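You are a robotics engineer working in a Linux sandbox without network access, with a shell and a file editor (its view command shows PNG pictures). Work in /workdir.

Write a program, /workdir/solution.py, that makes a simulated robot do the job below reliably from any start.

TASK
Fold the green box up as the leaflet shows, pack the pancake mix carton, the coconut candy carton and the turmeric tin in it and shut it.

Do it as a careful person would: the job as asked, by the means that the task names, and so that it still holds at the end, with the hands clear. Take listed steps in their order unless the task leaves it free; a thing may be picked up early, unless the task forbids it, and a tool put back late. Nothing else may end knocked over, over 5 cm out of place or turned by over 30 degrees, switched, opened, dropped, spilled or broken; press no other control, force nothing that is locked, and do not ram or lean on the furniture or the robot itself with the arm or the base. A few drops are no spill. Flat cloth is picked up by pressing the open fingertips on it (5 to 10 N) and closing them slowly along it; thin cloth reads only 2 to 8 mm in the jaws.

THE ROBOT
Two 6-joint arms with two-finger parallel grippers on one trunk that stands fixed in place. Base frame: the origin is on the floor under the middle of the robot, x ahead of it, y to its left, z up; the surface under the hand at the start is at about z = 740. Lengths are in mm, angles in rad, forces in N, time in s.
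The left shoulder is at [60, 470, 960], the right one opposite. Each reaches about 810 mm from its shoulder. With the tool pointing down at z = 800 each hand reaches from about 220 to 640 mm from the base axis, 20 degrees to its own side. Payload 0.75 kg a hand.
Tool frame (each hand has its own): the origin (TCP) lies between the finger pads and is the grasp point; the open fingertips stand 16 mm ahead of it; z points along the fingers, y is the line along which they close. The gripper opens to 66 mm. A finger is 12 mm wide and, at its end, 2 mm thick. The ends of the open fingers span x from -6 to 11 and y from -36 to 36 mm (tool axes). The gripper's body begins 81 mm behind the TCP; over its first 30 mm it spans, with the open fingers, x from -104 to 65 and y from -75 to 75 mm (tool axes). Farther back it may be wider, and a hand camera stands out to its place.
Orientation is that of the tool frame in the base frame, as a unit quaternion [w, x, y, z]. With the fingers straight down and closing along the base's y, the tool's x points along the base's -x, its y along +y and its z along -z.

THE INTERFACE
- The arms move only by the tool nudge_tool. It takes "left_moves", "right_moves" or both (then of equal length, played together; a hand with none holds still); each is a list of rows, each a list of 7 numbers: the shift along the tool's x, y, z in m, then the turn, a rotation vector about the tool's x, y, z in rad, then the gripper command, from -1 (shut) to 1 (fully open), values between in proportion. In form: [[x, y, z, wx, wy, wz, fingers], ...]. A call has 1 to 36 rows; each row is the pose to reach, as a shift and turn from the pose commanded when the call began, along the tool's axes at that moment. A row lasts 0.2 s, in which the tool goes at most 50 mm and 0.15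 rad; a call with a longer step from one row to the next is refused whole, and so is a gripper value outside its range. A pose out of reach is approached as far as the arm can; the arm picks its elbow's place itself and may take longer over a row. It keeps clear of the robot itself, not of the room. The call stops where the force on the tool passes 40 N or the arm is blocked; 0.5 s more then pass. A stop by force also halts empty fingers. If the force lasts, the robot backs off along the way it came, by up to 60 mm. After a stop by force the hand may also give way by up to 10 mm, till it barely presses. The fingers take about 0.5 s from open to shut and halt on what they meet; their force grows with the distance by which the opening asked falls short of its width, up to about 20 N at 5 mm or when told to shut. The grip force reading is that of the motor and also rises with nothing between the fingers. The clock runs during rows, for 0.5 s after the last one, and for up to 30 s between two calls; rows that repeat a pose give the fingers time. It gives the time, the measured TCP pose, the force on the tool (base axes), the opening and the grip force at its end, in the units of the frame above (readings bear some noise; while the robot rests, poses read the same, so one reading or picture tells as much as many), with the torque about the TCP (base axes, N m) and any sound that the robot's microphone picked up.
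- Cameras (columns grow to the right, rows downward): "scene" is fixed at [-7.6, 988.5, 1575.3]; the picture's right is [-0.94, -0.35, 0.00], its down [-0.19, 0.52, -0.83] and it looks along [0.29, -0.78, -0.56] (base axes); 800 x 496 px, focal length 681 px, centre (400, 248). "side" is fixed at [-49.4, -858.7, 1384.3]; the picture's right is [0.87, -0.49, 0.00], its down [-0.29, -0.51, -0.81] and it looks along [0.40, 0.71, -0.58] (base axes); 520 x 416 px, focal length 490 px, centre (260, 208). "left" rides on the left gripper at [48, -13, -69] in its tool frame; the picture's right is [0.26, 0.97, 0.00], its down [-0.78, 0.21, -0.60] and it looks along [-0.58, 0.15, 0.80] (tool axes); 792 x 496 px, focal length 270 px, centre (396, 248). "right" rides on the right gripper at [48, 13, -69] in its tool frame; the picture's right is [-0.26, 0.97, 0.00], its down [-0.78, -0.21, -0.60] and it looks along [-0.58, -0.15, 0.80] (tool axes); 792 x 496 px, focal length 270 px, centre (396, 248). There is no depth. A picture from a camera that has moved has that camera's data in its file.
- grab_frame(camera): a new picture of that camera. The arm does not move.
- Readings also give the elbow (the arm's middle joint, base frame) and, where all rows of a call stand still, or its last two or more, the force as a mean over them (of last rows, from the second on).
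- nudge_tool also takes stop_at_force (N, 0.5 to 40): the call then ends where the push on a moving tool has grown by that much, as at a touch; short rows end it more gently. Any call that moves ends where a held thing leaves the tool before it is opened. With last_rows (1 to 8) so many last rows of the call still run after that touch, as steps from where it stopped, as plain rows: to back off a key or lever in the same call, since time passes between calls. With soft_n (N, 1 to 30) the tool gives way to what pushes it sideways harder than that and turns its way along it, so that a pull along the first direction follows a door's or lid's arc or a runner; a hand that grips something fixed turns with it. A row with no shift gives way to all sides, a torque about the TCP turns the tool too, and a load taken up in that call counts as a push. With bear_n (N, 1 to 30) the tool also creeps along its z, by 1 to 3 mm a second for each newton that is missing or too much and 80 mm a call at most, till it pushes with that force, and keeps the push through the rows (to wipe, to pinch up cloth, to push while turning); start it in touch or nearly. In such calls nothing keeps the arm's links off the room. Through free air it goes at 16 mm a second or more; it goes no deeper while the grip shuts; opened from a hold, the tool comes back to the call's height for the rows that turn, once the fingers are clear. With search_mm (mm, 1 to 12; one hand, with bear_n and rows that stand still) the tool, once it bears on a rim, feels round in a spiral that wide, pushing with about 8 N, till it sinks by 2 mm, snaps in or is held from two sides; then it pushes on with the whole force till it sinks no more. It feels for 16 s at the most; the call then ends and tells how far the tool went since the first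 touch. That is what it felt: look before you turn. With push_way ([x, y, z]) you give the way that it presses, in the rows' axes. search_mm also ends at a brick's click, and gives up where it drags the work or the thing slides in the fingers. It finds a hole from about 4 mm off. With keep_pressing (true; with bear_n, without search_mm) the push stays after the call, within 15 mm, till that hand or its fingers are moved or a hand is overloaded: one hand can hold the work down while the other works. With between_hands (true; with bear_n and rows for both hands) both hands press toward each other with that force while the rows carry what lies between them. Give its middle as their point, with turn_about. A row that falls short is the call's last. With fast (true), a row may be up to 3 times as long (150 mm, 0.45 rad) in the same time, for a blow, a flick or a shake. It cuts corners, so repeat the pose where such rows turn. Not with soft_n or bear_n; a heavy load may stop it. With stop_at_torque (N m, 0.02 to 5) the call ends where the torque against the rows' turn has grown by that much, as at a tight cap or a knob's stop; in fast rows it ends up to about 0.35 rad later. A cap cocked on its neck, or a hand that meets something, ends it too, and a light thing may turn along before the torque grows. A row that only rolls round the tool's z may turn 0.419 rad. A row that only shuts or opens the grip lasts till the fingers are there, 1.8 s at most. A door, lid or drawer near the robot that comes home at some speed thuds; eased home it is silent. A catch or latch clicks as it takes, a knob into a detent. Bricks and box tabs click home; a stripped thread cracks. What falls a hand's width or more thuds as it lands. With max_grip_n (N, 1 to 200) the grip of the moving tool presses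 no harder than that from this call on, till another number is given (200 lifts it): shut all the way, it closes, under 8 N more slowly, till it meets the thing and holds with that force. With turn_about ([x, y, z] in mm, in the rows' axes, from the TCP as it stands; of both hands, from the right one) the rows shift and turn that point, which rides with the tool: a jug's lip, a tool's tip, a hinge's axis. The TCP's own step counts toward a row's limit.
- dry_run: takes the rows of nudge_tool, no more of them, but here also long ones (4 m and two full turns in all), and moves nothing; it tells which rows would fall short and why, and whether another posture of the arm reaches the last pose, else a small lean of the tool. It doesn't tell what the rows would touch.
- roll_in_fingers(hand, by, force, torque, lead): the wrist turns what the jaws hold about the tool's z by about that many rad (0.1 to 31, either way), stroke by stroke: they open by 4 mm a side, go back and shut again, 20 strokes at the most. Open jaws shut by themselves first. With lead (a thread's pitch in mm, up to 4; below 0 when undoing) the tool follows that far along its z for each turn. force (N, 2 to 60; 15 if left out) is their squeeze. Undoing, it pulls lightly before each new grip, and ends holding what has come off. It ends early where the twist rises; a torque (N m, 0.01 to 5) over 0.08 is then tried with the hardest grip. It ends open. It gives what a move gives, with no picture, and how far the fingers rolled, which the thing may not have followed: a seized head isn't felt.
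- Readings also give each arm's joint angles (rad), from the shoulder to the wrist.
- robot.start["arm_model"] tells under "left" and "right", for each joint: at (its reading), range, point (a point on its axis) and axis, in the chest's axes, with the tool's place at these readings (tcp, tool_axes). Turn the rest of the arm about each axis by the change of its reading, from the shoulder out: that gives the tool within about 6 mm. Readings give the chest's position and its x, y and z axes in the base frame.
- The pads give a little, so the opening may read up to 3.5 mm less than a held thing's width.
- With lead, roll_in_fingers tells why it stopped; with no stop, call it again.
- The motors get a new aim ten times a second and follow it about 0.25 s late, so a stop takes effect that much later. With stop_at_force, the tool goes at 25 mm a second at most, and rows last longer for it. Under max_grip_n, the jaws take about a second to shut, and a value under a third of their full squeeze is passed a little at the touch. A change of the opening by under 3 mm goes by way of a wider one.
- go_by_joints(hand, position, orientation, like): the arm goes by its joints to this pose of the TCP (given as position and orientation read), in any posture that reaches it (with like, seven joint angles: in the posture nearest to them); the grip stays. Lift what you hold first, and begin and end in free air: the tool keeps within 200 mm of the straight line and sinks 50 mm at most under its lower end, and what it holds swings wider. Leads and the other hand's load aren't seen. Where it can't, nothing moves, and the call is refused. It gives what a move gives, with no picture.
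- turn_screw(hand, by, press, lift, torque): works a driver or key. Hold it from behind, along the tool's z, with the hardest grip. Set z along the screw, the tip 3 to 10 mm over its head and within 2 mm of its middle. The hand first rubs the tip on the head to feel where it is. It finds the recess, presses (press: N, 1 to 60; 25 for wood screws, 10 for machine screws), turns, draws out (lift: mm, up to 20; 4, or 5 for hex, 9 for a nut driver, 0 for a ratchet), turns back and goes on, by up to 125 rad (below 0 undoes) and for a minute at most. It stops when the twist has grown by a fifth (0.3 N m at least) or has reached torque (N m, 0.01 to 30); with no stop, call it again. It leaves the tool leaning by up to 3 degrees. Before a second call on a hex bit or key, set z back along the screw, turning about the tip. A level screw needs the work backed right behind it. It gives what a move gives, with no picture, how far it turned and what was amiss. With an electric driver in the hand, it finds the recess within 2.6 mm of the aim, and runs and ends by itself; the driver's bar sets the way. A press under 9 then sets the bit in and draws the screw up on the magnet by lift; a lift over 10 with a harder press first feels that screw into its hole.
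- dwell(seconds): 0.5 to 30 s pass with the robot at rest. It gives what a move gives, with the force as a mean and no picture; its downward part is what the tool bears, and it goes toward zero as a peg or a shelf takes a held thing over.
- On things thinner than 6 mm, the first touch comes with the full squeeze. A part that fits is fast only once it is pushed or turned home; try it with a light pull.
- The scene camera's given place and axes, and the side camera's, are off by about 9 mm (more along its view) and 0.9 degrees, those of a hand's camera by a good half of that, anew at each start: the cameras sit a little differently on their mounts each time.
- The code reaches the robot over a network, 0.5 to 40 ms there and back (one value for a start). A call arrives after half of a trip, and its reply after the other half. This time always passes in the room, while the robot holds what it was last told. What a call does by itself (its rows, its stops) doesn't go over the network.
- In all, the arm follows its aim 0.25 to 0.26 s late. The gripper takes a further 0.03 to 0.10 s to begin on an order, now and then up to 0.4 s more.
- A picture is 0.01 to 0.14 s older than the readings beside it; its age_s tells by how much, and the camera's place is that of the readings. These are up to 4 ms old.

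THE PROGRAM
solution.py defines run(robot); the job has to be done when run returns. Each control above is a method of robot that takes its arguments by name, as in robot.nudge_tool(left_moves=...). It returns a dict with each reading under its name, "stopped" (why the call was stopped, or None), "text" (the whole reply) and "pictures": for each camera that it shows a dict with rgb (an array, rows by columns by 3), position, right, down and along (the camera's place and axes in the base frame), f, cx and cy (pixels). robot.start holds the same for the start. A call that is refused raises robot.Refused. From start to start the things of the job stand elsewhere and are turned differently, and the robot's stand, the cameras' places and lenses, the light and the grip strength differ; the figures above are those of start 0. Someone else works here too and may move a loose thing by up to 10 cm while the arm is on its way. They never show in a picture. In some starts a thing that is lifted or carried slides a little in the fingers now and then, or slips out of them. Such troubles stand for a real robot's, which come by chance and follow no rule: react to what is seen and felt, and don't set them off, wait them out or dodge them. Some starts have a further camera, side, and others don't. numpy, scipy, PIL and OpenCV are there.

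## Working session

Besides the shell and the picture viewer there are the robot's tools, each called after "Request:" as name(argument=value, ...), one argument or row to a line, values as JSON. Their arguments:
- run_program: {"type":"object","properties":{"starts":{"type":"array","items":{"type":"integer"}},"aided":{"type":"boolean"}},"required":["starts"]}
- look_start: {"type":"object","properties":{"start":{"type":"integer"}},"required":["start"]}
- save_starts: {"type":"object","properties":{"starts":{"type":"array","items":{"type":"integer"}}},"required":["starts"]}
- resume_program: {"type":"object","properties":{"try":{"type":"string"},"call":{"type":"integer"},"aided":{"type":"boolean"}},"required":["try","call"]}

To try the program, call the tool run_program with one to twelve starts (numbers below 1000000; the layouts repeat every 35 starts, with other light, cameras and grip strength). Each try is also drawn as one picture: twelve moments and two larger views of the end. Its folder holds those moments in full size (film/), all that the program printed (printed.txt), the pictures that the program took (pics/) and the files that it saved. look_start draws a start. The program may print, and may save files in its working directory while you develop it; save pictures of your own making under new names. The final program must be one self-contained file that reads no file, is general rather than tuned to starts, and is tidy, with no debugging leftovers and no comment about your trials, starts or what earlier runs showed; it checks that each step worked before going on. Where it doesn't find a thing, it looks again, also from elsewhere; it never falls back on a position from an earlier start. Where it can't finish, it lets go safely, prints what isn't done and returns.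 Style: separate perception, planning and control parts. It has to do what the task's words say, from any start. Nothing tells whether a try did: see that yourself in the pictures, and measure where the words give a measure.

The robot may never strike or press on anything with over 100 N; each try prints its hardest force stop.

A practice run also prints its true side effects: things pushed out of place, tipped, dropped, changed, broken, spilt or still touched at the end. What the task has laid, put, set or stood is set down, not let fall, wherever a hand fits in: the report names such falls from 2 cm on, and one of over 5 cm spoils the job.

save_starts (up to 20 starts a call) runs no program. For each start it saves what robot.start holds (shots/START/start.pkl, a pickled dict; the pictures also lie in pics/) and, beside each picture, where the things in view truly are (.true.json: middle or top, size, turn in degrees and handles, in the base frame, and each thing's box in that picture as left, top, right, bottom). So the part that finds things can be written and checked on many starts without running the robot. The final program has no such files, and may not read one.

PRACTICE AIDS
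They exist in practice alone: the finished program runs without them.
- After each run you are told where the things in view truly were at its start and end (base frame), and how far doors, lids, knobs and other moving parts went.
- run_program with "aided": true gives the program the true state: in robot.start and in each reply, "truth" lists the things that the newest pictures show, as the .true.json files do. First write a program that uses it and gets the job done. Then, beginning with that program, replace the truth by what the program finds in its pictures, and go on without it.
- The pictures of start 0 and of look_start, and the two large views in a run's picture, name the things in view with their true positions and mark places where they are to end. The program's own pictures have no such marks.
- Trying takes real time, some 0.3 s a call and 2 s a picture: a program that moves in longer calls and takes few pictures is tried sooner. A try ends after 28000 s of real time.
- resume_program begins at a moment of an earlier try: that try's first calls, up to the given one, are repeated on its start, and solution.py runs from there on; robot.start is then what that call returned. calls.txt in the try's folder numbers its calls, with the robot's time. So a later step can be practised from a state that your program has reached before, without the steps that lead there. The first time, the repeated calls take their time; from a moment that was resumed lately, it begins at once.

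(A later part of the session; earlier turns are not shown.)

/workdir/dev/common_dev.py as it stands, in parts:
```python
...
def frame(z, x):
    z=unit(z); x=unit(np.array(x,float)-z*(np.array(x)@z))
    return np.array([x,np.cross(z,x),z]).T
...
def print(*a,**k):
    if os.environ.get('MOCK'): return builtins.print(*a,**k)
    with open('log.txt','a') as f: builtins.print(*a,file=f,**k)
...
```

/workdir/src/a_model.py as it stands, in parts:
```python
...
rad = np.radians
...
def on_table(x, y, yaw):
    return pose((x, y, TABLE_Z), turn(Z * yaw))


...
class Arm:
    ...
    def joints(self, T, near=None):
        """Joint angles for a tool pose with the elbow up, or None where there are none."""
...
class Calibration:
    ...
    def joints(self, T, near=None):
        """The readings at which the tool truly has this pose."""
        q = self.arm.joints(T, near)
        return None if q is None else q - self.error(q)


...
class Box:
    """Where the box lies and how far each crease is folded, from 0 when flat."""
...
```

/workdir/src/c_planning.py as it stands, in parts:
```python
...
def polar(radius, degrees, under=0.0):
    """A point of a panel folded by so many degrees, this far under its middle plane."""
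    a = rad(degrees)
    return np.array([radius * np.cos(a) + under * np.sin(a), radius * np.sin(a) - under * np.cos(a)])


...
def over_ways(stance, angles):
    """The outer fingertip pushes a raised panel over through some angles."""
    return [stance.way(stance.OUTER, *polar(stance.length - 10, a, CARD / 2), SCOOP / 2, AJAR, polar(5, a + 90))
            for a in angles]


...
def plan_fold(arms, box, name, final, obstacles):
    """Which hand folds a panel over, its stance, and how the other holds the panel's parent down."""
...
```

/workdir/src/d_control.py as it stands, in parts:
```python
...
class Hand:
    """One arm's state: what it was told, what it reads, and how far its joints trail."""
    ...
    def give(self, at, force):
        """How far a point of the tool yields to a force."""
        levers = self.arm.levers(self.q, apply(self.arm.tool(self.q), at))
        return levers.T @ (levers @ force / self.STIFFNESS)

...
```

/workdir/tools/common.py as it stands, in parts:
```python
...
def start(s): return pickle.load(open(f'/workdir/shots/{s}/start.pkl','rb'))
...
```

```bash
cd /workdir; cat dev/common_dev.py; sed -n '/^def plan_drag/,/^def [a-z_]*(.*$/p' src/c_planning.py | head -40; sed -n '/^def plan_drag/,+34p' src/c_planning.py | tail -5
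```

```text
import pickle, os
def frame(z, x):
    z=unit(z); x=unit(np.array(x,float)-z*(np.array(x)@z))
    return np.array([x,np.cross(z,x),z]).T
def tips(p,R,lat=0.0):
    return pose(np.asarray(p,float)-R@np.array([5.0,lat,16.0]),R)
DOWN=frame([0,0,-1],[-1,0,0])
def truth_box(reply):
    T={t['name']:t for t in reply['truth']}; b=T['green box']
    return on_table(*b['centre'][:2],rad(b['yaw']))
def angles(reply):
    return {t['name'][10:]:t['now'] for t in reply.get('truth',[]) if 'now' in t and abs(t['now'])>.5}
def dev_calibrate(H,box):
    views=[]
    c=box.place[:3,3]
    for h,sg in (('left',1),('right',-1)):
        H.move({other(h):[pose([300,-sg*400,980],DOWN)]},step=40)
        for (dx,dy,z,tx,ty,yaw) in [(-30,120,900,0,-.3,0),(-60,60,830,.3,-.5,1.2),(-10,130,820,-.1,-.2,-1.2),(-100,20,850,.5,-.6,0),(0,170,810,.3,0,0.3),(-70,80,880,-.1,-.6,-.7),(-40,100,810,.5,-.7,.8)]:
            R=frame([tx,ty*sg,-1],[-np.cos(yaw),np.sin(yaw)*sg,0])
            T=pose([c[0]+dx,c[1]+(dy if sg>0 else -dy-130),z],R)
            if H[h].calibration.joints(T) is None: print('skip'); continue
            H.move({h:[T,T]},step=40); views.append(H.look(h))
            print(h,'err',np.round(H[h].pose[:3,3]-T[:3,3],1))
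    H.move({'right':[pose([300,-400,980],DOWN)]},step=40)
    box,n,doubt=fit_box(views,box,shift=10,reaches=(30,20,12,8,5,3,3),calibrations=[H[h].calibration for h in HANDS])
    print('box',np.round(box.place[:2,3],1),np.degrees(yaw_of(box.place)),n,doubt)
    for h in HANDS: v=H[h].calibration.values; print(h,np.round(np.degrees(v[:12]),2),np.round(v[12:15],1),np.round(np.degrees(v[15:]),2))
    return box,views
def save_state(H,box,name):
    pickle.dump((H.hand,box),open('/workdir/tmp/state_%s.pkl'%name,'wb')) if False else None
    pickle.dump(dict(hands={h:{k:v for k,v in vars(H[h]).items() if k not in('arm','calibration')}|dict(values=H[h].calibration.values) for h in HANDS},place=box.place,angles=box.angles),open('/workdir/tmp/state_%s.pkl'%name,'wb'))
def load_state(robot,name):
    s0=pickle.load(open('/workdir/shots/0/start.pkl','rb'))
    st=robot.start
    class R0: start=s0
    H=Hands(R0); H.robot=robot
    d=pickle.load(open('/workdir/tmp/state_%s.pkl'%name,'rb'))
    for h in HANDS:
        v=dict(d['hands'][h]); H[h].calibration.values=v.pop('values'); vars(H[h]).update(v)
    return H,Box(d['place'],d['angles'])

def show(H,tag,cam='scene'):
    r=H.robot.grab_frame(camera=cam)
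    T={t['name']:t for t in r.get('truth',[])}
    b=T.get('green box',{})
    print(tag,b.get('centre'),b.get('yaw'),b.get('tilt'),angles(r),'| F',H['left'].force,H['right'].force)
def tip_of(H,h,box):
    return np.round(apply(inverse(box.place)@H[h].pose,[5,0,16]),1)
def bt(box,p,z,x,lat=0.0):
    "tip pose given in box frame"
    return box.place@tips(p,frame(z,x),lat)
def stiffness(H):
    "regress joint torque on lag"
    rows=[]
    for h,told,q,F,M,way in H.log:
        a=H[h].arm; _,_,axes,T=a.links(q)
        rows.append((told-q, -(a.levers(q,T[:3,3])@F/1000+axes@M), a.weight_torques(q)))
    d,t,g=map(np.array,zip(*rows))
    K=[]
    for j in range(6):
        A=np.c_[d[:,j],g[:,j]]; c=np.linalg.lstsq(A,t[:,j],rcond=None)[0]; K.append(c[0])
        print('joint',j,np.round(c,2),'rms',np.round(np.std(t[:,j]-A@c),3),'of',np.round(np.std(t[:,j]),3))
    return np.array(K)
def _key(r): return '/workdir/tmp/st/%.2f_%.1f_%.1f.pkl'%(r['t'],r['left_position'][0],r['right_position'][1])
_send=Hands.send
def _saving_send(self,*a,**k):
    return _save(self,_send(self,*a,**k))
def _save(self,r):
    if os.environ.get('MOCK'): return r
    pickle.dump({h:{k:v for k,v in vars(self[h]).items() if k not in('arm','calibration')}|dict(values=self[h].calibration.values) for h in HANDS}|dict(reply={k:v for k,v in r.items() if k!='pictures'}),open(_key(r),'wb'))
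    return r
Hands.send=_saving_send
def resume(robot,fallback='cal12'):
    H,box=load_state(robot,fallback)
    import glob
    num=lambda f:np.array(os.path.basename(f)[:-4].split('_'),float)
    fs=[f for f in glob.glob('/workdir/tmp/st/*.pkl') if np.all(abs(num(f)-num(_key(robot.start)))<(3,4,4))]
    ds=[pickle.load(open(f,'rb')) for f in sorted(fs,key=os.path.getmtime,reverse=True)]
    far=lambda d:sum(np.abs(np.array(d['reply'][h+'_position'])-robot.start[h+'_position']).max()+.2*abs(d['reply'][h+'_grip_width']-robot.start[h+'_grip_width']) for h in HANDS)+abs(d['reply']['t']-robot.start['t'])
    if not ds: raise SystemExit('RESYNC!! '+_key(robot.start))
    d=min(ds,key=far); print('resumed at',_key(robot.start)[16:],'off %.2f'%far(d))
    for h in HANDS:
        v=dict(d[h]); H[h].calibration.values=v.pop('values'); vars(H[h]).update(v)
    H.reply=robot.start
    return H,None
TN={'near side':'right side','far side':'left side','near wing':'right lid wing','far wing':'left lid wing','flap':'lid flap','inner':'inner wall','top':'wall top','front':'front wall','back':'back wall','lid':'lid',
 'near front ear':'right front ear','far front ear':'left front ear','near back ear':'right back ear','far back ear':'left back ear'}
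_known={}
GAUGE=[np.eye(4)]
def true_box(H,look=False):
    if look: H.robot.grab_frame(camera='scene')
    if 'green box' not in _known: return Box(np.eye(4))
    b=_known['green box']
    return Box(GAUGE[0]@on_table(*b['centre'][:2],rad(b['yaw'])),{n:rad(_known['green box '+t]['now']) for n,t in TN.items() if 'green box '+t in _known})
_count=[0]
def dev_keep(self,tag,views,extra=None):
    if os.environ.get('MOCK'): return
    _count[0]+=1
    pickle.dump(dict(views=[dict(rgb=cv2.imencode('.jpg',v.rgb[:,:,::-1],[1,97,cv2.IMWRITE_JPEG_SAMPLING_FACTOR,cv2.IMWRITE_JPEG_SAMPLING_FACTOR_444])[1],bgr=1,f=v.f,c=v.centre+.5,given=v.given,q=v.q,slack=v.slack,hand=None if v.calibration is None else ('left' if v.calibration.arm.side>0 else 'right'),values=None if v.calibration is None else v.calibration.values) for v in views],extra=extra),open('k%03d_%s.pkl'%(_count[0],tag),'wb'))
Job.keep=dev_keep
_look=Hands.look
class Spy:
    def _t(s,r):
        for t in r.get('truth',[]): _known[t['name']]=t
        return r
    def nudge_tool(s,**k): return s._t(s.robot.nudge_tool(**k))
    def dwell(s,**k): return s._t(s.robot.dwell(**k))
    def __init__(s,robot): s.robot=robot; s.Refused=robot.Refused; s.start=robot.start
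    def grab_frame(s,**k):
        r=s.robot.grab_frame(**k)
        for t in r.get('truth',[]): _known[t['name']]=t
        return r
    def __getattr__(s,n): return getattr(s.robot,n)
_locate=Job.locate
OVERRIDE=[True]
def dev_locate(self,*a,**k):
    loose=dict(self.loose)
    if os.environ.get('MOCK'): self.loose={}; return
    try: _locate(self,*a,**k)
    finally:
      if 'green box' in _known:
        t=true_box(self.hands); b=self.box
        d=apply(inverse(t.place),b.place[:3,3])[:2]; dy=np.degrees(wrap(yaw_of(b.place)-yaw_of(t.place)))
        errs={n:np.degrees(b.angles[n]-t.angles[n]) for n in PANELS}
        lim=lambda n:(2.5 if t.angles['lid']+t.angles['back']<.15 else 6) if n in('lid','back') else 30 if n in('top','inner','front') else 14 if 'ear' in n else 10
        bad=[n for n in loose if abs(errs[n])>lim(n)]; far=np.abs(d).max()>8 or abs(dy)>3
        print('  SEE k%d'%_count[0],'BAD' if bad or far else '',np.round(d,1),'%.1f'%dy,' '.join('%s%s %.0f:%+.0f'%('' if n in loose else '~',''.join(w[0] for w in n.split()) if ' ' in n else n,np.degrees(t.angles[n]),e) for n,e in errs.items() if n in loose or abs(e)>9))
        pickle.dump((t.place,t.angles),open('k%03d_true.pkl'%_count[0],'wb'))
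        if OVERRIDE[0] and (bad or far): self.box=Box(t.place,b.angles|{n:t.angles[n] for n in loose})
Job.locate=dev_locate
_survey=Job.survey
def dev_survey(self):
    _known.update({t['name']:t for t in self.hands.robot.start.get('truth',[])})
    _survey(self)
    if 'truth' in self.hands.robot.start:
        GAUGE[0]=self.box.place@inverse(true_box(self.hands).place)
    pickle.dump(dict({k:v for k,v in vars(self).items() if k not in('hands','arms','box')},gauge=GAUGE[0],mounts=self.hands.mounts),open('job.pkl','wb'))
Job.survey=dev_survey
def dev_report(self,t,h,S):
    H=self.hands; hand=H[h]; b=true_box(H); a=b.angles[S.name]; S2=S.on(b); p=S2.place(hand.pose,1,hand.width)
    sh=apply(inverse(S.frame)@S2.frame,[0,0,0])
    print(t,'tip',np.round(p,1),'r,u %.1f %.1f'%(p@(np.cos(a),np.sin(a)),p@(-np.sin(a),np.cos(a))),'F',np.round(S.across(hand.force)),'ang %.1f'%np.degrees(a),np.round(sh[:2]))
Job.report=dev_report
def job(robot,folder):
    H,box=resume(robot); H.robot=Spy(robot)
    J=Job.__new__(Job); J.hands=H; J.arms={h:H[h].arm for h in HANDS}
    vars(J).update(pickle.load(open('/workdir/runs/%s/job.pkl'%folder,'rb'))); GAUGE[0]=J.gauge; J.riding={}; J.loose={}; J.table=J.table>.4
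    for c,m in J.mounts.items():
        if m.shape==(6,): v=H.look(c); v.slack=m; v.update(); m=v.camera
        H.mounts[c]=m
    for c in (*HANDS,*J.cameras): H.robot.grab_frame(camera=c)
    J.box=true_box(H)
    for n in GOODS:
        if n in _known: J.places[n]=GAUGE[0]@on_table(*_known[n]['centre'][:2],rad(_known[n]['yaw']))
        if in_the_box(n,J.places[n],J.box): J.riding[n]=inverse(J.box.place)@J.places[n]
    return J
def state(J): print('STATE t%.0f'%J.hands.reply['t'],np.round(J.box.place[:2,3]),round(np.degrees(yaw_of(J.box.place))),{''.join(w[0] for w in n.split()) if ' ' in n else n:round(np.degrees(a)) for n,a in J.box.angles.items() if abs(a)>.03})

def short(b,least=.03): return ' '.join('%s=%.0f'%(''.join(w[0] for w in n.split()) if ' ' in n else n,np.degrees(a)) for n,a in b.angles.items() if abs(a)>least)

import builtins
def print(*a,**k):
    if os.environ.get('MOCK'): return builtins.print(*a,**k)
    with open('log.txt','a') as f: builtins.print(*a,file=f,**k)
def say(*a): builtins.print(*a); print(*a) if not os.environ.get('MOCK') else 0
def start_number(): return int(os.getcwd().split('start')[-1]) if 'start' in os.getcwd() else int(os.environ.get('START',0))
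def mock_job(J,robot):
    J.box=Box(truth_box(robot.start)); V=[View(p) for p in robot.start['pictures'].values()]; J.table_edge=find_table_edge(V); J.leaflet=find_leaflet(V); J.table=GRID[...,0]>J.table_edge; print('edge',J.table_edge,'leaflet',None if J.leaflet is None else np.round(J.leaflet[:2,3])); _known.update({t['name']:t for t in robot.start['truth']})
    J.places={n:on_table(*_known[n]['centre'][:2],rad(_known[n]['yaw'])) for n in GOODS}; Job.spot_good=lambda s,w,n:True
    def after(name,effect):
        f=getattr(Job,name)
        def g(s,*a):
            r=f(s,*a); effect(s,*a); return r
        setattr(Job,name,g)
    after('snap_tabs',lambda s,S:setattr(s.hands,'heard','click, click'))
    after('pick_up',lambda s,n,b:[setattr(s.hands[h],'width',GOODS[n].size[1]) for h in HANDS])
    Job.carry=lambda s,n,b:(s.pick_up(n,b),s.let_up(*HANDS),s.places.__setitem__(n,b))
def plan_drag(arms, box, place, table_edge, obstacles):
    """Where each hand presses on the blank's middle line to slide it to a place: the spots and the way points."""
    avoid, plans = [(obstacles, 15, 0), (standing_balls(box), 10, 0)], {}
    for hand, choices in (("left", (-140, -70, 0)), ("right", (120, 200, 290))):
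        found = []
        for k, y in enumerate(choices):
            start, end = (apply(T, (0, y, CARD)) for T in (box.place, place))
            if min(start[0], end[0]) > table_edge + 20 and not (found and found[-1][0] < k):
                found += [(cost + k, y, way) for cost, way, _ in rank(arms[hand], pin_options(arms[hand], [(0, start)], end - start), avoid)]
        plans[hand] = best_of(found, "sliding the blank")
    return plans


def wall_hold(box, depth, width, across=False):
    span = outer - inner
    return stance.way(stance.INNER, *inner, np.degrees(np.arctan2(span[1], span[0])), np.linalg.norm(span), push)


def lifting_ways(stance, flap, angles, width=0.0):
```

```bash
cd /workdir; cat > tools/st2.py <<'E'
import sys,glob,pickle,numpy as np
run,t0,t1,h=sys.argv[1],float(sys.argv[2]),float(sys.argv[3]),sys.argv[4]
vals=pickle.load(open(sorted(glob.glob('/workdir/runs/%s/k*see.pkl'%run))[0],'rb'))['views'][0]['values']
for l in open('/workdir/runs/%s/calls.txt'%run):
    w=l.split()
    try: t=float(w[1])
    except: continue
    if t0<=t<=t1 and 'nudge' in l:
        for f in glob.glob('/workdir/tmp/st/%.1f*'%t):
            d=pickle.load(open(f,'rb'))
            if any(np.allclose(d[k]['values'],vals) for k in('left','right')):
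                r=d['reply']; print(w[0],t,r[h+'_position'],r[h+'_wrist_force'],r[h+'_grip_width']); break
E
head -3 runs/067_start13/calls.txt | cut -c1-150; python3 tools/st2.py 067_start13 232 262 right; grep STATE runs/067_start16/log.txt | head -4; 
```

```text
1 0.1 s grab_frame
2 0.1 s grab_frame
3 2.1 s nudge_tool
183 235.8 [436.1, -97.2, 782.7] [0.7, 0.2, 4.0] 49.1
185 241.4 [408.1, -75.8, 791.1] [3.2, -1.6, -3.0] 48.7
186 244.6 [389.3, -68.0, 782.8] [3.9, -0.3, 5.8] 24.4
187 246.9 [391.4, -67.5, 778.0] [5.5, -2.7, 10.9] 24.0
188 249.2 [392.5, -66.6, 778.0] [3.9, -7.0, 19.7] 24.1
189 251.1 [394.2, -65.0, 777.7] [4.7, -9.0, 24.1] 24.1
190 252.8 [394.3, -64.7, 777.7] [3.7, -9.1, 26.5] 24.1
191 254.6 [394.4, -64.5, 777.6] [5.3, -8.1, 27.0] 24.1
192 256.3 [394.4, -64.5, 777.7] [4.5, -9.4, 28.2] 24.1
193 258.0 [394.3, -64.5, 777.7] [5.2, -9.7, 28.0] 24.1
194 259.7 [394.3, -64.4, 777.7] [5.1, -8.8, 27.2] 24.1
STATE t118 [395.  19.] 163 {}
STATE t129 [403.  12.] 167 {}
STATE t247 [387.  15.] 160 {'fs': 95, 'ffe': -21, 'fbe': -21}
STATE t269 [406.  14.] 165 {'fs': 95, 'ffe': -21, 'fbe': -21}
```

```bash
cd /workdir; for s in 3 5 9 16 20 25 11 7 13; do echo "== $s: $(grep -c 'SEE' runs/067_start$s/log.txt) looks"; awk '/== lid/{exit} /SEE.*BAD/{print last " " $0} /misfit/{last=$2}' runs/067_start$s/log.txt | cut -c1-150; done; awk '/== lid/{exit} /SEE.*BAD/{print last " " $0} /misfit/{last=$2}' runs/068_start12/log.txt | cut -c1-150
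```

```text
== 3: 84 looks
0.000   SEE k41 BAD [ 0.7 -1.3] -0.6 front 45:+0 top 55:+34 inner 50:+47
== 5: 67 looks
== 9: 69 looks
0.000   SEE k29 BAD [0.5 1.2] -0.8 front 46:+1 top 55:+29 inner 40:+60
0.002   SEE k40 BAD [-0.9  0.4] 0.2 lid 5:+2 flap 59:+11
== 16: 72 looks
== 20: 70 looks
== 25: 66 looks
0.000   SEE k30 BAD [0.4 1. ] 0.4 front 45:+0 top 56:+34 inner 41:-41
== 11: 50 looks
0.002   SEE k8 BAD [-1.   0.9] 0.5 fs 80:+13 ~ffe -1:-20 ~fbe -10:-11
0.001   SEE k24 BAD [0.3 1.2] 0.5 ns -1:-1 nfe 44:-15
0.001   SEE k26 BAD [-0.1  1.6] 0.3 ns -0:+32 nfe 44:-37 nbe -0:-6
0.001   SEE k31 BAD [1.  0.9] 0.3 ns -0:-0 nfe 44:-17
0.001   SEE k32 BAD [1.  0.8] 0.3 ns -0:-1 nfe 44:-15
0.001   SEE k35 BAD [0.7 0.5] 0.3 ns -0:-0 nfe 44:-15
0.001   SEE k39 BAD [0.6 1.1] 1.0 ns 0:+32 nfe 44:-37 nbe -0:-6
0.001   SEE k48 BAD [0.2 0.6] 0.1 ns -5:+2 nfe 45:-15
0.001   SEE k49 BAD [0.2 1. ] 0.2 ns -6:+3 nfe 45:-14
0.001   SEE k51 BAD [0.4 0.9] 0.2 ns -6:+2 nfe 45:-15
0.000   SEE k52 BAD [-0.1  0.9] 0.3 ns -6:+40 nfe 44:-41 nbe -0:-6
== 7: 47 looks
0.004   SEE k20 BAD [4.9 2.1] 0.3 fs 86:+11 ~ffe -9:-12 ~fbe -11:-10
== 13: 33 looks
0.002   SEE k18 BAD [ 0.6 -0.2] -0.1 ns 79:+16 ~ffe -1:-20
0.001   SEE k19 BAD [-0.5 -0.2] -0.1 ns 38:+34 ~nfe 34:-55 ~nbe 0:-21 ~ffe -1:-20
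0.000   SEE k38 BAD [ 3.3 -0.7] -0.0 front 52:-8 top 18:+78 inner 70:+18
0.000   SEE k39 BAD [ 3.1 -0.9] 0.1 front 52:+4 top 18:+74 inner 70:+18
0.003   SEE k10 BAD [-1.1 -0.6] -1.0 lid 6:-1 flap 58:+15
```

```bash
cd /workdir; cat tools/build.sh; cat tools/common.py | head -30; cat > tmp/t30.py <<'E'
import sys,os; sys.path[:0]=['/workdir','/workdir/tools']; os.environ['MOCK']='1'
import numpy as np, solution as S, common
st=common.start(0)
H={h:S.Hand(h,st) for h in S.HANDS}; arms={h:H[h].arm for h in H}
tray={n:S.rad(90) for n in S.PANELS if n not in('floor','back','lid','flap','near wing','far wing')}
for name,place,ang,final in (('far side',(385,15,168),{},158),('near side',(392,15,170),{'far side':S.rad(92)},158),('far wing',(385,160,180),tray,164),('near wing',(385,160,180),tray|{'far wing':1.7},164),('near side',(497,15,172),{'far side':S.rad(92)},158),('near side',(450,15,172),{'far side':S.rad(92)},158),('far side',(415,15,172),{},158)):
    box=S.Box(S.on_table(place[0],place[1],S.rad(place[2])),ang)
    w,stance,pin=S.plan_fold(arms,box,name,final,np.zeros((0,4)))
    way=S.over_ways(stance,[140])[0]; h=H[w]; h.q=h.calibration.joints(way.T)
    out=[]
    for a in (133,150):
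        g=h.give(way.at,stance.frame[:3,[0,2]]@S.polar(1,a+90))@stance.frame[:3,:3]; out.append(np.round(g,2))
    print(name,w,stance.along,stance.lean,out)
E
python3 tmp/t30.py; for k in $(seq 0 34); do grep -h "^edge" tmp/lay_$k.txt | awk '{printf "%s ", $2}'; done
```

```text
#!/bin/bash
# build.sh [extra files]: concatenates src into solution.py
cd /workdir; cat src/[a-z]_*.py "$@" > solution.py
import json,glob,pickle,numpy as np,cv2
def loadpic(path):
    p=json.load(open(path+'.json'))
    for k in ('position','right','down','along'): p[k]=np.array(p[k],float)
    p['rgb']=cv2.imread(path+'.png')[:,:,::-1].copy()
    return p
def truth(s):
    T={}
    for f in glob.glob(f'/workdir/shots/{s}/pics/*.true.json'):
        for t in json.load(open(f))['things']: T[t['name']]=t
    return T
def start(s): return pickle.load(open(f'/workdir/shots/{s}/start.pkl','rb'))
def proj(p,P):
    d=np.asarray(P,float)-p['position']; z=d@p['along']
    return np.stack([p['cx']+p['f']*(d@p['right'])/z,p['cy']+p['f']*(d@p['down'])/z],-1)
def load_views(path,G):
    "G = globals of the solution code"
    d=pickle.load(open(path,'rb')); s0=start(0)
    cal={h:G['Calibration'](G['Arm'](h,s0)) for h in ('left','right')}
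    V=[]
    for v in d['views']:
        g=v['given']
        p=dict(rgb=cv2.imdecode(v['rgb'],1)[:,:,::-1 if v.get('bgr') else 1].copy(),f=v['f'],cx=v['c'][0],cy=v['c'][1],position=g[:3,3],right=g[:3,0],down=g[:3,1],along=g[:3,2])
        if v['hand']: cal[v['hand']].values=v['values']
        V.append(G['View'](p,cal[v['hand']],v['q']) if v['hand'] else G['View'](p))
        if 'slack' in v and not v['hand']: V[-1].slack=v['slack']; V[-1].update()
        if not v['hand'] and '_loc' in path: V[-1]=G['View'](p,mount=V[-1].camera)
    return V,cal,d['extra']
def sheet(images,cols,scale=0.5):
    h,w=int(496*scale),int(800*scale)
  plan the far side 9.2
far side right -76 30 [array([-1.62, -0.49, -1.61]), array([-1.36, -0.66, -1.77])]
  plan the near side 13.9
near side left -76 30 [array([-0.61, -0.43, -0.33]), array([-0.14, -0.49, -0.72])]
  plan the far wing 7.4
far wing right 0 20 [array([-1.59, -0.29, -1.65]), array([-1.38, -0.45, -1.78])]
  plan the near wing 7.5
near wing left -35 20 [array([-0.83, -0.83, -0.99]), array([-0.36, -0.97, -1.49])]
  plan the near side 21.6
near side right 76 -40 [array([-0.81,  0.72, -0.75]), array([-0.3 ,  0.8 , -1.22])]
  plan the near side 15.8
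near side left -76 40 [array([-0.59, -0.55, -0.45]), array([-0.12, -0.57, -0.88])]
  plan the far side 10.8
far side right -76 30 [array([-1.69, -0.33, -1.78]), array([-1.44, -0.53, -1.95])]
192.0 w0 280.0 w0 292.0 w0 244.0 w0 288.0 w0 180.0 w0 336.0 w0 260.0 w0 232.0 w0 196.0 w0 228.0 w0 340.0 w0 220.0 w0 272.0 w0 232.0 w0 232.0 w0 172.0 w0 224.0 w0 232.0 w0 236.0 w0 252.0 w0 216.0 w0 232.0 w0 220.0 w0 224.0 w0 180.0 w0 236.0 w0 228.0 w0 208.0 w0 216.0 w0 228.0 w0 268.0 w0 152.0 w0 232.0 w0 264.0 w0 
```

```bash
cd /workdir; for s in 3 9 25; do echo "== $s"; awk '/== front/{f=1} /raising|lifting|creasing/{if(f)exit} /plan the lid/{exit} f' runs/067_start$s/log.txt | grep -v "misfit\|plan \|HEARD" | sed 's/ns=[0-9]* nfe=.*fbe=[0-9]*//' | cut -c1-170 | head -36; done; sed -n '/^def rolling_ways/,/^def plan_drag/p' src/c_planning.py
```

```text
== 3
== front 0 1 pin [ 0. 45.  3.] [ 0.21  0.27 -0.94]
  SEE k37  [0.  0.1] -0.8 
  caught [393.   6.] 177  tip [58.2 -1.3] w47 [10. 14.] [ 1. -3. 20.]
  tipped [393.   6.] 177 front=15 top=33 inner=16  tip [32.2 28.3] w31 [ 3. -2.] [ 1. -4. 20.]
  SEE k38  [ 0.5 -0.6] -0.1 top 12:-1
  deep [393.   6.] 177 top=22 inner=9  tip [43.5  2.9] w30 [4. 2.] [ 0. -4. 19.]
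stopped: stopped in row 7 (left hand): the held thing left the tool; the commanded pose is now the measured one [array([0.4, 1.4, 1.3]), array([ 0.5, -1.2,  6.8])]
  raised [393.   6.] 177 front=29 top=34 inner=15  tip [17.5 15.1] w2 [ 6. -2.] [-1. -2. 17.]
  SEE k39  [1.2 3.7] -0.3 top 34:+17 ~inner 15:-11
curled tip [16.5  6.8] r,u 17.8 -1.4 F [ 6. -1.] ang 27.1 [-6. -0.]
  SEE k40  [ 0.9 -0.6] -0.1 front 24:-0 top 14:+3
inner [82. 45.] w0 F [2. 2.] [26, 15, 4, 89, 89, 87, 86] [393.   6.]
inner [19. 70.] w44 F [3. 2.] [71, 19, 6, 89, 89, 88, 88] [393.   6.]
inner [-4. 70.] w44 F [4. 3.] [90, 19, 5, 89, 89, 90, 90] [393.   6.]
inner [-27.  64.] w42 F [5. 5.] [91, 60, 12, 89, 89, 95, 95] [393.   6.]
inner [-37.  50.] w41 F [6. 6.] [90, 85, 13, 89, 89, 92, 92] [393.   6.]
stopped: stopped in row 4 (left hand): the held thing left the tool; the commanded pose is now the measured one [array([-1.1, -1. ,  2.9]), array([-2.5, -2.6,  8.4])]
stopped: stopped in row 1 (left hand): the held thing left the tool; the commanded pose is now the measured one [array([0.4, 0.2, 2.9]), array([-2.3, -1.4,  6. ])]
inner [-30.  39.] w32 F [3. 4.] [89, 96, 24, 90, 90, 90, 90] [394.   6.]
stopped: stopped in row 3 (left hand): the held thing left the tool; the commanded pose is now the measured one [array([ 1.8, -2.2,  3.3]), array([-2.2, -3. ,  8.1])]
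inner [-20.  35.] w21 F [3. 4.] [89, 96, 49, 90, 90, 90, 90] [394.   6.]
inner [-15.  35.] w15 F [4. 4.] [90, 97, 61, 90, 90, 90, 90] [394.   6.]
snap 18.5
snap 17.4
snap 15.3
pushed [ 0.  -0.1 20.8] front=89 top=80 inner=88 ns=90 n
pushed [ 0.5 -2.4 27.8] front=89 top=79 inner=89 ns=90 n
seated front=49 top=55 inner=67 ns=91 n
stopped: stopped in row 6 (left hand): the force on the tool passed its limit at 46 N (the readings are from after the stop); the commanded pose is now the measured one [
Trouble with folding the front wall: stopped in row 6 (left hand): the force on the tool passed its limit at 46 N (the readings are from after the stop); the commanded po
  SEE k41 BAD [ 0.7 -1.3] -0.6 front 45:+0 top 55:+34 inner 50:+47
STATE t856 [390.   4.] 178 {'front': 45, 'top': 55, 'inner': 50, 'ns': 93, 'nfe': 89, 'nbe': 86, 'fs': 93, 'ffe': 89, 'fbe': 89}
== front 0 1 pin [-0. 45.  3.] [ 0.21  0.27 -0.94]
inner [ 2. 63.] w41 F [2. 1.] [53, 55, 50, 90, 90, 87, 88] [390.   5.]
inner [-27.  52.] w40 F [3. 1.] [78, 59, 52, 90, 90, 87, 89] [390.   5.]
inner [-35.  45.] w40 F [4. 2.] [86, 62, 53, 90, 90, 87, 89] [390.   5.]
== 9
== front 0 1 pin [-0. 45.  3.] [ 0.21  0.27 -0.94]
  SEE k25  [-0.   1.2] -0.7 
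  caught [389.   9.] 179  tip [56.7 -0.7] w50 [10. 17.] [-2. -3. 23.]
  tipped [389.   9.] 179 front=12 top=36 inner=18  tip [28.6 32.2] w32 [ 4. -2.] [-2. -5. 24.]
  SEE k26  [0.8 0.8] -0.7 top 14:+1
  deep [389.   9.] 179 top=26 inner=13  tip [37.4 10.4] w21 [4. 4.] [-2. -3. 23.]
stopped: stopped in row 7 (left hand): the held thing left the tool; the commanded pose is now the measured one [array([-1.3, -2.1,  1.8]), array([1.1, 1.5, 0.3])]
  raised [389.  10.] 179 front=20 top=42 inner=21  tip [14.9 23. ] w3 [ 8. -2.] [-2. -5. 21.]
  SEE k27  [0.4 1.7] -0.8 top 42:+13 ~inner 21:-17
curled tip [17.  24.2] r,u 28.8 6.7 F [8. 0.] ang 41.8 [-1.  1.]
  SEE k28  [0.5 1.6] -0.8 front 16:+2 top 19:-7
inner [90. 30.] w0 F [2. 1.] [16, 19, 7, 90, 90, 87, 86] [389.  10.]
inner [45. 59.] w36 F [ 3. -1.] [42, 31, 12, 90, 90, 87, 86] [389.  10.]
inner [18. 69.] w45 F [4. 6.] [62, 38, 15, 89, 90, 88, 88] [389.  10.]
inner [-8. 71.] w45 F [3. 5.] [83, 37, 15, 89, 90, 89, 89] [389.  10.]
inner [-26.  60.] w42 F [6. 6.] [90, 64, 17, 89, 90, 90, 90] [389.  10.]
inner [-39.  46.] w42 F [3. 5.] [90, 88, 16, 89, 90, 90, 90] [389.  10.]
inner [-34.  36.] w35 F [6. 8.] [90, 98, 25, 90, 90, 90, 90] [389.  10.]
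stopped: stopped in row 3 (left hand): the held thing left the tool; the commanded pose is now the measured one [array([0.5, 0.2, 5.8]), array([-3.1, -3.7,  8.4])]
inner [-21.  29.] w22 F [8. 2.] [89, 96, 56, 90, 90, 90, 90] [390.  11.]
inner [-19.  29.] w18 F [ 6. -0.] [90, 97, 62, 90, 90, 90, 90] [390.  11.]
snap 20.6
snap 20.4
snap 20.2
pushed [ 2.1 -0.1 12.2] front=89 top=93 inner=69 ns=90 n
pushed [ 2.8 -1.5 21. ] front=89 top=92 inner=70 ns=90 n
pushed [ 6.  -4.4 30.9] front=89 top=91 inner=71 ns=90 n
seated front=41 top=68 inner=55 ns=91 n
stopped: stopped in row 4 (left hand): the force on the tool passed its limit at 44 N (the readings are from after the stop); the commanded pose is now the measured one [
Trouble with folding the front wall: stopped in row 4 (left hand): the force on the tool passed its limit at 44 N (the readings are from after the stop); the commanded po
  SEE k29 BAD [0.5 1.2] -0.8 front 46:+1 top 55:+29 inner 40:+60
STATE t661 [388.   7.] 179 {'front': 46, 'top': 55, 'inner': 40, 'ns': 93, 'nfe': 88, 'nbe': 89, 'fs': 95, 'ffe': 87, 'fbe': 93}
== front 0 1 pin [-0. 45.  3.] [ 0.21  0.27 -0.94]
inner [ 5. 66.] w44 F [2. 1.] [54, 55, 40, 90, 90, 88, 88] [388.   8.]
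inner [-27.  56.] w42 F [ 1. -3.] [76, 63, 43, 90, 90, 89, 89] [388.   8.]
inner [-36.  46.] w39 F [6. 3.] [90, 66, 44, 90, 90, 90, 90] [388.   8.]
== 25
== front 0 1 pin [ 0. 45.  3.] [ 0.2   0.28 -0.94]
  SEE k26  [0.6 0.1] 0.5 
  caught [383.   8.] 178  tip [57.5 -2.2] w45 [11. 15.] [ 0.  1. 22.]
  tipped [383.   8.] 178 front=6 top=39 inner=20  tip [30.7 38. ] w36 [ 5. -1.] [-0. -0. 23.]
  SEE k27  [-0.4  0.1] 0.3 top 15:-0
  deep [384.   8.] 178 top=24 inner=12  tip [41.5 10.3] w22 [8. 5.] [-1.  0. 22.]
stopped: stopped in row 6 (left hand): the held thing left the tool; the commanded pose is now the measured one [array([-0.6, -1.5,  2.3]), array([0.8, 0.4, 4.9])]
  raised [384.   8.] 178 front=22 top=42 inner=18  tip [16.5 23.4] w3 [ 8. -2.] [-0. -0. 24.]
  SEE k28  [ 1.1 -0.8] 0.1 top 42:+12 ~inner 18:-15
curled tip [17.5 24.5] r,u 29.6 5.9 F [8. 1.] ang 43.1 [-3. -1.]
  SEE k29  [0.2 0.9] 0.0 front 16:+0 top 19:-1
inner [89. 31.] w0 F [3. 2.] [16, 20, 7, 90, 90, 86, 87] [384.   8.]
inner [45. 59.] w36 F [ 4. -2.] [43, 32, 11, 90, 90, 86, 87] [384.   8.]
inner [19. 69.] w44 F [3. 3.] [63, 35, 12, 89, 90, 88, 88] [384.   8.]
inner [-7. 71.] w45 F [4. 6.] [84, 34, 12, 89, 90, 89, 89] [384.   8.]
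inner [-26.  60.] w42 F [5. 5.] [90, 64, 15, 89, 90, 90, 90] [384.   8.]
inner [-37.  47.] w41 F [3. 4.] [90, 88, 15, 89, 90, 90, 90] [384.   8.]
stopped: stopped in row 4 (left hand): the held thing left the tool; the commanded pose is now the measured one [array([ 3. , -2.8,  4.4]), array([-2.7, -3.4,  7.5])]
inner [-31.  38.] w33 F [2. 0.] [88, 96, 26, 90, 90, 90, 90] [384.   8.]
stopped: stopped in row 3 (left hand): the held thing left the tool; the commanded pose is now the measured one [array([ 0.7, -1.1,  3.1]), array([-2.1, -3.2,  7.9])]
stopped: stopped in row 1 (left hand): the held thing left the tool; the commanded pose is now the measured one [array([ 1.4, -2.1,  6.5]), array([-3.2, -2.4,  6.5])]
inner [-20.  35.] w21 F [5. 2.] [90, 97, 48, 90, 90, 90, 90] [385.   7.]
inner [-14.  34.] w15 F [5. 6.] [90, 97, 61, 90, 90, 90, 90] [385.   7.]
snap 18.9
snap 18.9
snap 18.6
pushed [ 3.7 -4.3 13.5] front=89 top=91 inner=71 ns=90 n
pushed [ 0.8 -2.3 22.8] front=89 top=90 inner=72 ns=90 n
pushed [ 3.7 -6.2 31.9] front=89 top=90 inner=73 ns=90 n
seated front=42 top=68 inner=56 ns=91 n
stopped: stopped in row 7 (left hand): the force on the tool passed its limit at 45 N (the readings are from after the stop); the commanded pose is now the measured one [
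Trouble with folding the front wall: stopped in row 7 (left hand): the force on the tool passed its limit at 45 N (the readings are from after the stop); the commanded po
  SEE k30 BAD [0.4 1. ] 0.4 front 45:+0 top 56:+34 inner 41:-41
STATE t670 [382.   5.] 178 {'front': 45, 'top': 56, 'inner': 41, 'ns': 94, 'nfe': 87, 'nbe': 87, 'fs': 94, 'ffe': 88, 'fbe': 91}
== front 0 1 pin [ 0. 45.  3.] [ 0.2   0.27 -0.94]
inner [ 6. 65.] w43 F [1. 2.] [54, 56, 41, 90, 90, 88, 88] [382.   5.]
def rolling_ways(stance, front, curl):
    """From under the inner wall's edge, one fingertip rolls it over while the other brings the front wall up."""
    def astride(a, b, radius):
        return spanning(stance, wall_point(a, b, 31), polar(radius, a, CARD / 2))

    if curl > 80:
        first = astride(front, curl, 34)
        ways = [Way(first.T, min(first.grip + 20, OPEN)), first]
    else:
        edge = wall_point(front, curl, 51)
        low = max(edge[1] - 19, 5)
        ways = [stance.way(stance.INNER, edge[0] + out, low, -45, 0.0) for out in (10, (low - edge[1]) / 3)]
        ways += [stance.way(stance.INNER, *wall_point(a, b, 31), -45, width)
                 for a, b, width in ((10, 62, 10), (25, 75, 36), (42, 85, 44), (60, 90, 44)) if a > front + 5]
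    return ways + [astride(max(a, front), max(b, curl), radius)
                   for a, b, radius in ((78, 98, 36), (90, 110, 30), (90, 135, 27), (90, 160, 24), (90, 180, 22))]


def plan_front(arms, box, obstacles):
    """The left hand's stance at the front wall, and the right hand's hold on the floor."""
    standing, options = standing_balls(box, family("front")), []
    for lean, flip in product(range(-30, 31, 10), (1, -1)):
        stance = Stance(box, "front", 0, lean, flip)
        ways = [stance.way(stance.OUTER, 118, 0, SCOOP)] + rolling_ways(stance, 0, 40)
        options.append((abs(lean) / 15, ways, stance))
    stance, swept = best_of(rank(arms["left"], options, [(standing, 5, 0), (obstacles, 15, 0)]), "the front wall")
    spots = [((y / 70) ** 2, apply(box.place, (0, y, CARD))) for y in (0, 20, 45, 70)]
    avoid = [(swept, 20, 0), (standing, 10, 0), (obstacles, 15, 0)]
    return stance, best_of(rank(arms["right"], pin_options(arms["right"], spots), avoid), "holding the box")[0]


def good_balls(name, place):
    good = GOODS[name]
    grid = [(x, y, good.size[2] / 2) for x in np.linspace(-1, 1, 6) * (good.size[0] / 2 - 10)
            for y in np.linspace(-1, 1, 3) * (good.size[1] / 2 - 10)]
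    return np.c_[apply(place, grid), np.full(len(grid), 14.0)]


def grasp_in_good(name, spin, lean):
    """The tool's pose in a good's frame: across its width, leaning along its length."""
    R = turn(Z * rad(spin)) @ turn(Y * rad(lean)) @ np.diag([-1.0, 1, -1])
    return pose(Z * (4 + 5 * abs(np.sin(rad(lean)))) - R @ TIP, R)


def plan_carry(arms, name, place, berth, obstacles, walls):
    """The hand that carries a good to a berth, its hold on it, and how the good then lies."""
    good, plans = GOODS[name], []
    for hand in HANDS:
        options = []
        for spin, lean, half in product(range(0, 360, 15 if good.round else 180), (0, 12, -12, 24, -24, 35, -35), (0, 180)):
            hold = grasp_in_good(name, spin, lean)
            end = berth @ pose(rotation=turn(Z * rad(half - spin)))
            ways = [Way(pose(Z * up) @ place @ hold, OPEN) for up in (0, 60)]
            ends = [Way(pose(Z * up) @ end @ hold, good.size[1] + 6) for up in (65, 0)]
            between = [Way(blend(ways[1].T, ends[0].T, share), good.size[1]) for share in (0.33, 0.67)]
            cost = (lean / 20) ** 2 + apart(ways[1].T, ends[0].T)[1] / 3
            options.append((cost, ways + between + ends, (hand, hold, end)))
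        plans += [(cost, *option) for cost, option, _ in rank(arms[hand], options, [(obstacles, 8, 0), (walls, 0, 0)])]
    return best_of(plans, "carrying the " + name)


def carrying_height(start, end, balls):
    """How far above the table a good has to travel, to pass over what stands between two places."""
    track = np.linspace(start[:2, 3], end[:2, 3], 15)
    near = cdist(balls[:, :2], track).min(axis=1) < 85
    return (balls[near, 2] + balls[near, 3] - TABLE_Z).max(initial=5) + 14


def leaflet_balls(leaflet):
    """Balls just behind the face of the leaflet, which leans back from its foot."""
    up = unit((193, 0, 265))
    points = [s * up + y * Y + 22 * np.cross(Y, up) for s in range(5, 330, 28) for y in range(-196, 197, 28)]
    return np.c_[apply(leaflet, points), np.full(len(points), 24.0)]


def clear_of_leaflet(box, place, leaflet, margin):
    """The place, drawn toward the robot as far as it takes to keep the box some way off the leaflet."""
    card = card_balls(Box(place, box.angles), PANELS)[:, :3]
    x, y, z = apply(inverse(leaflet), card).T
    excess = (x - 0.73 * z + margin)[np.abs(y) < 210 + margin]
    return pose(-X * max(excess.max(initial=0), 0)) @ place


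def in_the_box(name, place, box):
    return np.abs(apply(inverse(box.place) @ place, GOODS[name].foot)[:, :2]).max() < HALF_WIDTH + 2


def in_the_way(name, place, box, target):
    """Whether a good lies where the blank slides on its way to the target, or where the hands work around it."""
    balls = good_balls(name, place)
    x, y = np.abs(apply(inverse(target), balls[:, :3])[:, 0]), apply(inverse(target), balls[:, :3])[:, 1]
    crowding = (x < 195) & (y > -270) & (y < 405) | (x < 100) & (y > -385) & (y < 0)
    slid = [card_balls(Box(blend(box.place, target, share)), PANELS) for share in np.linspace(0.25, 1, 4)]
    return crowding.any() or gap(balls, np.vstack(slid)) < 3


def free_spot(name, place, box, target, table, table_edge, obstacles):
    """The nearest place out of the way where a good finds room on the table."""
    side, half = np.sign(place[1, 3]), GOODS[name].size[:2] / 2 + 18
    spots = [on_table(x, side * y, 0) for x in range(260, 601, 20) for y in range(400, 581, 20) if x > table_edge + half[0]]
    blank = card_balls(box, PANELS)
    for spot in sorted(spots, key=lambda spot: apart(spot, place)[0]):
        under = table[np.all(np.abs(GRID - spot[:2, 3]) < half, axis=2)]
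        balls = good_balls(name, spot)
        if under.mean() > 0.97 and gap(balls, obstacles) > 40 and gap(balls, blank) > 12 \
                and not in_the_way(name, spot, box, target):
            return spot
    raise Failed(f"there is no room to set the {name} aside")


def plan_drag(arms, box, place, table_edge, obstacles):
```

```bash
cd /workdir; for s in 5 16 20; do echo "== $s"; awk '/== front/{f=1} /STATE/{if(f)exit} f' runs/067_start$s/log.txt | grep  "^inner\|snap\|pushed\|seated\|HEARD\|stopped" | cut -c1-100 | sed 's/, 8[0-9], [89][0-9], [89][0-9], [89][0-9]\].*//; s/, 9[0-9], [89][0-9], [89][0-9], [89][0-9]\].*//; s/the held thing.*//' | tail -n +4; done; for s in 3 9 25; do echo "== $s second"; awk '/== front/{f++} /STATE/{if(f>1)exit} f>1' runs/067_start$s/log.txt | grep  "^inner\|snap\|pushed\|seated\|HEARD\|stopped" | cut -c1-100 | sed 's/, 8[0-9], [89][0-9], [89][0-9], [89][0-9]\].*//; s/, 9[0-9], [89][0-9], [89][0-9], [89][0-9]\].*//; s/the held thing.*//' | tail -n +4; done; grep -n "def wall_point" -A8 src/c_planning.py; grep -n "def wall_hold" -A10 src/c_planning.py
```

```text
== 5
inner [-5. 71.] w44 F [4. 2.] [88, 22, 8
inner [-26.  64.] w42 F [5. 5.] [91, 60, 13
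inner [-38.  50.] w41 F [6. 5.] [90, 86, 13
inner [-25.  39.] w25 F [10. 10.] [90, 98, 32
inner [-22.  34.] w22 F [ 7. 10.] [90, 98, 47
inner [-17.  34.] w16 F [ 7. 12.] [90, 97, 61
snap 8.0
pushed [-3.7  4.4 22.8] front=90 top=71 inner=109 ns=90 
pushed [ 0.5  1.7 28. ] front=90 top=74 inner=106 ns=90 
HEARD heard: click, click
seated front=90 top=92 inner=87 ns=90 n
== 16
inner [19. 67.] w44 F [4. 3.] [70, 22, 6
inner [-4. 68.] w44 F [3. 2.] [88, 22, 6
inner [-23.  60.] w42 F [7. 7.] [91, 63, 11
inner [-38.  47.] w41 F [3. 4.] [91, 89, 12
stopped: stopped in row 4 (left hand): 
inner [-32.  37.] w33 F [2. 0.] [90, 98, 23
stopped: stopped in row 3 (left hand): 
inner [-19.  34.] w21 F [5. 5.] [89, 97, 50
inner [-15.  34.] w15 F [3. 8.] [90, 97, 61
snap 19.1
snap 17.3
snap 8.3
pushed [-5.8  3.2 17.5] front=90 top=71 inner=109 ns=90 
pushed [-3.1  0.7 21.8] front=90 top=73 inner=107 ns=90 
HEARD heard: click, click
pushed [ 0.5 -2.7 32.7] front=90 top=81 inner=100 ns=90 
seated front=89 top=91 inner=89 ns=90 n
== 20
inner [-6. 69.] w44 F [5. 4.] [90, 21, 8
inner [-26.  62.] w43 F [6. 6.] [91, 64, 13
inner [-38.  48.] w41 F [4. 7.] [90, 89, 14
stopped: stopped in row 4 (left hand): 
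inner [-31.  38.] w32 F [3. 1.] [90, 96, 29
stopped: stopped in row 3 (left hand): 
inner [-20.  34.] w21 F [7. 7.] [90, 98, 51
inner [-15.  34.] w16 F [3. 7.] [90, 97, 61
snap 19.6
snap 18.9
snap 8.4
pushed [-2.9  3.1 18.8] front=90 top=71 inner=109 ns=90 
pushed [-2.2  2.1 24.1] front=90 top=74 inner=106 ns=90 
HEARD heard: click, click
pushed [ 0.6  0.4 32.2] front=90 top=80 inner=100 ns=90 
seated front=89 top=91 inner=88 ns=90 n
== 3 second
inner [-29.  33.] w32 F [5. 3.] [87, 73, 63
inner [-18.  26.] w20 F [4. 2.] [88, 84, 75
inner [-16.  26.] w17 F [0. 8.] [90, 86, 78
snap 8.3
HEARD heard: click, click
pushed [-0.7  3.4 21.3] front=90 top=80 inner=100 ns=90 
pushed [ 2.8  0.9 24.9] front=90 top=80 inner=100 ns=90 
pushed [ 8.  -6.2 24.7] front=90 top=81 inner=99 ns=90 n
seated front=90 top=91 inner=88 ns=90 n
== 9 second
stopped: stopped in row 4 (left hand): 
inner [-31.  37.] w35 F [4. 0.] [86, 78, 52
stopped: stopped in row 3 (left hand): 
inner [-21.  31.] w22 F [3. 2.] [88, 91, 60
inner [-16.  30.] w17 F [1. 6.] [89, 95, 66
snap 18.5
snap 15.1
snap 12.0
pushed [-2.1  2.4 17.6] front=90 top=70 inner=109 ns=90 
pushed [ 2.7 -1.  20.2] front=90 top=72 inner=108 ns=90 
pushed [ 4.  -3.7 26.2] front=90 top=78 inner=102 ns=90 
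HEARD heard: click, click
seated front=90 top=90 inner=89 ns=90 n
== 25 second
inner [-29.  35.] w31 F [4. 3.] [88, 79, 54
inner [-20.  28.] w21 F [5. 4.] [89, 92, 63
inner [-17.  28.] w17 F [3. 4.] [89, 94, 67
snap 12.1
snap 8.4
pushed [ 2.3 -1.1 18.2] front=90 top=71 inner=109 ns=90 
pushed [ 3.8 -2.7 23.2] front=90 top=73 inner=107 ns=90 
HEARD heard: click, click
pushed [ 4.3 -3.4 33.8] front=90 top=80 inner=100 ns=90 
seated front=89 top=91 inner=88 ns=90 n
400:def wall_point(front, curl, radius):
401-    """A point on the inner wall's outer face, with the front wall and the two creases above it at some degrees."""
402-    return (polar(-TOP_HINGE - HALF_DEPTH, front) + polar(TOP_HINGE - INNER_HINGE, front + min(0.85 * curl, 90))
403-            + polar(radius, front + curl, CARD / 2))
404-
405-
406-def rolling_ways(stance, front, curl):
407-    """From under the inner wall's edge, one fingertip rolls it over while the other brings the front wall up."""
408-    def astride(a, b, radius):
529:def wall_hold(box, depth, width, across=False):
530-    """The upright left hand at the middle of the double front wall, with its fingertips so far below the top."""
531-    R = np.array([-Y, -X, -Z] if across else [X, -Y, -Z]).T
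532-    return Way(box.place @ pose((0, -93.2 + 2.5 * across, WALL + CARD - depth) - R @ TIP, R), width)
533-
534-
535-def lid_point(angle, radius, under=CARD / 2):
536-    """A point on the lid's outer face, with the back wall and then the lid folded by so many degrees in all."""
537-    return polar(WALL, min(angle, 90)) + polar(radius, angle, under)
538-
539-
```

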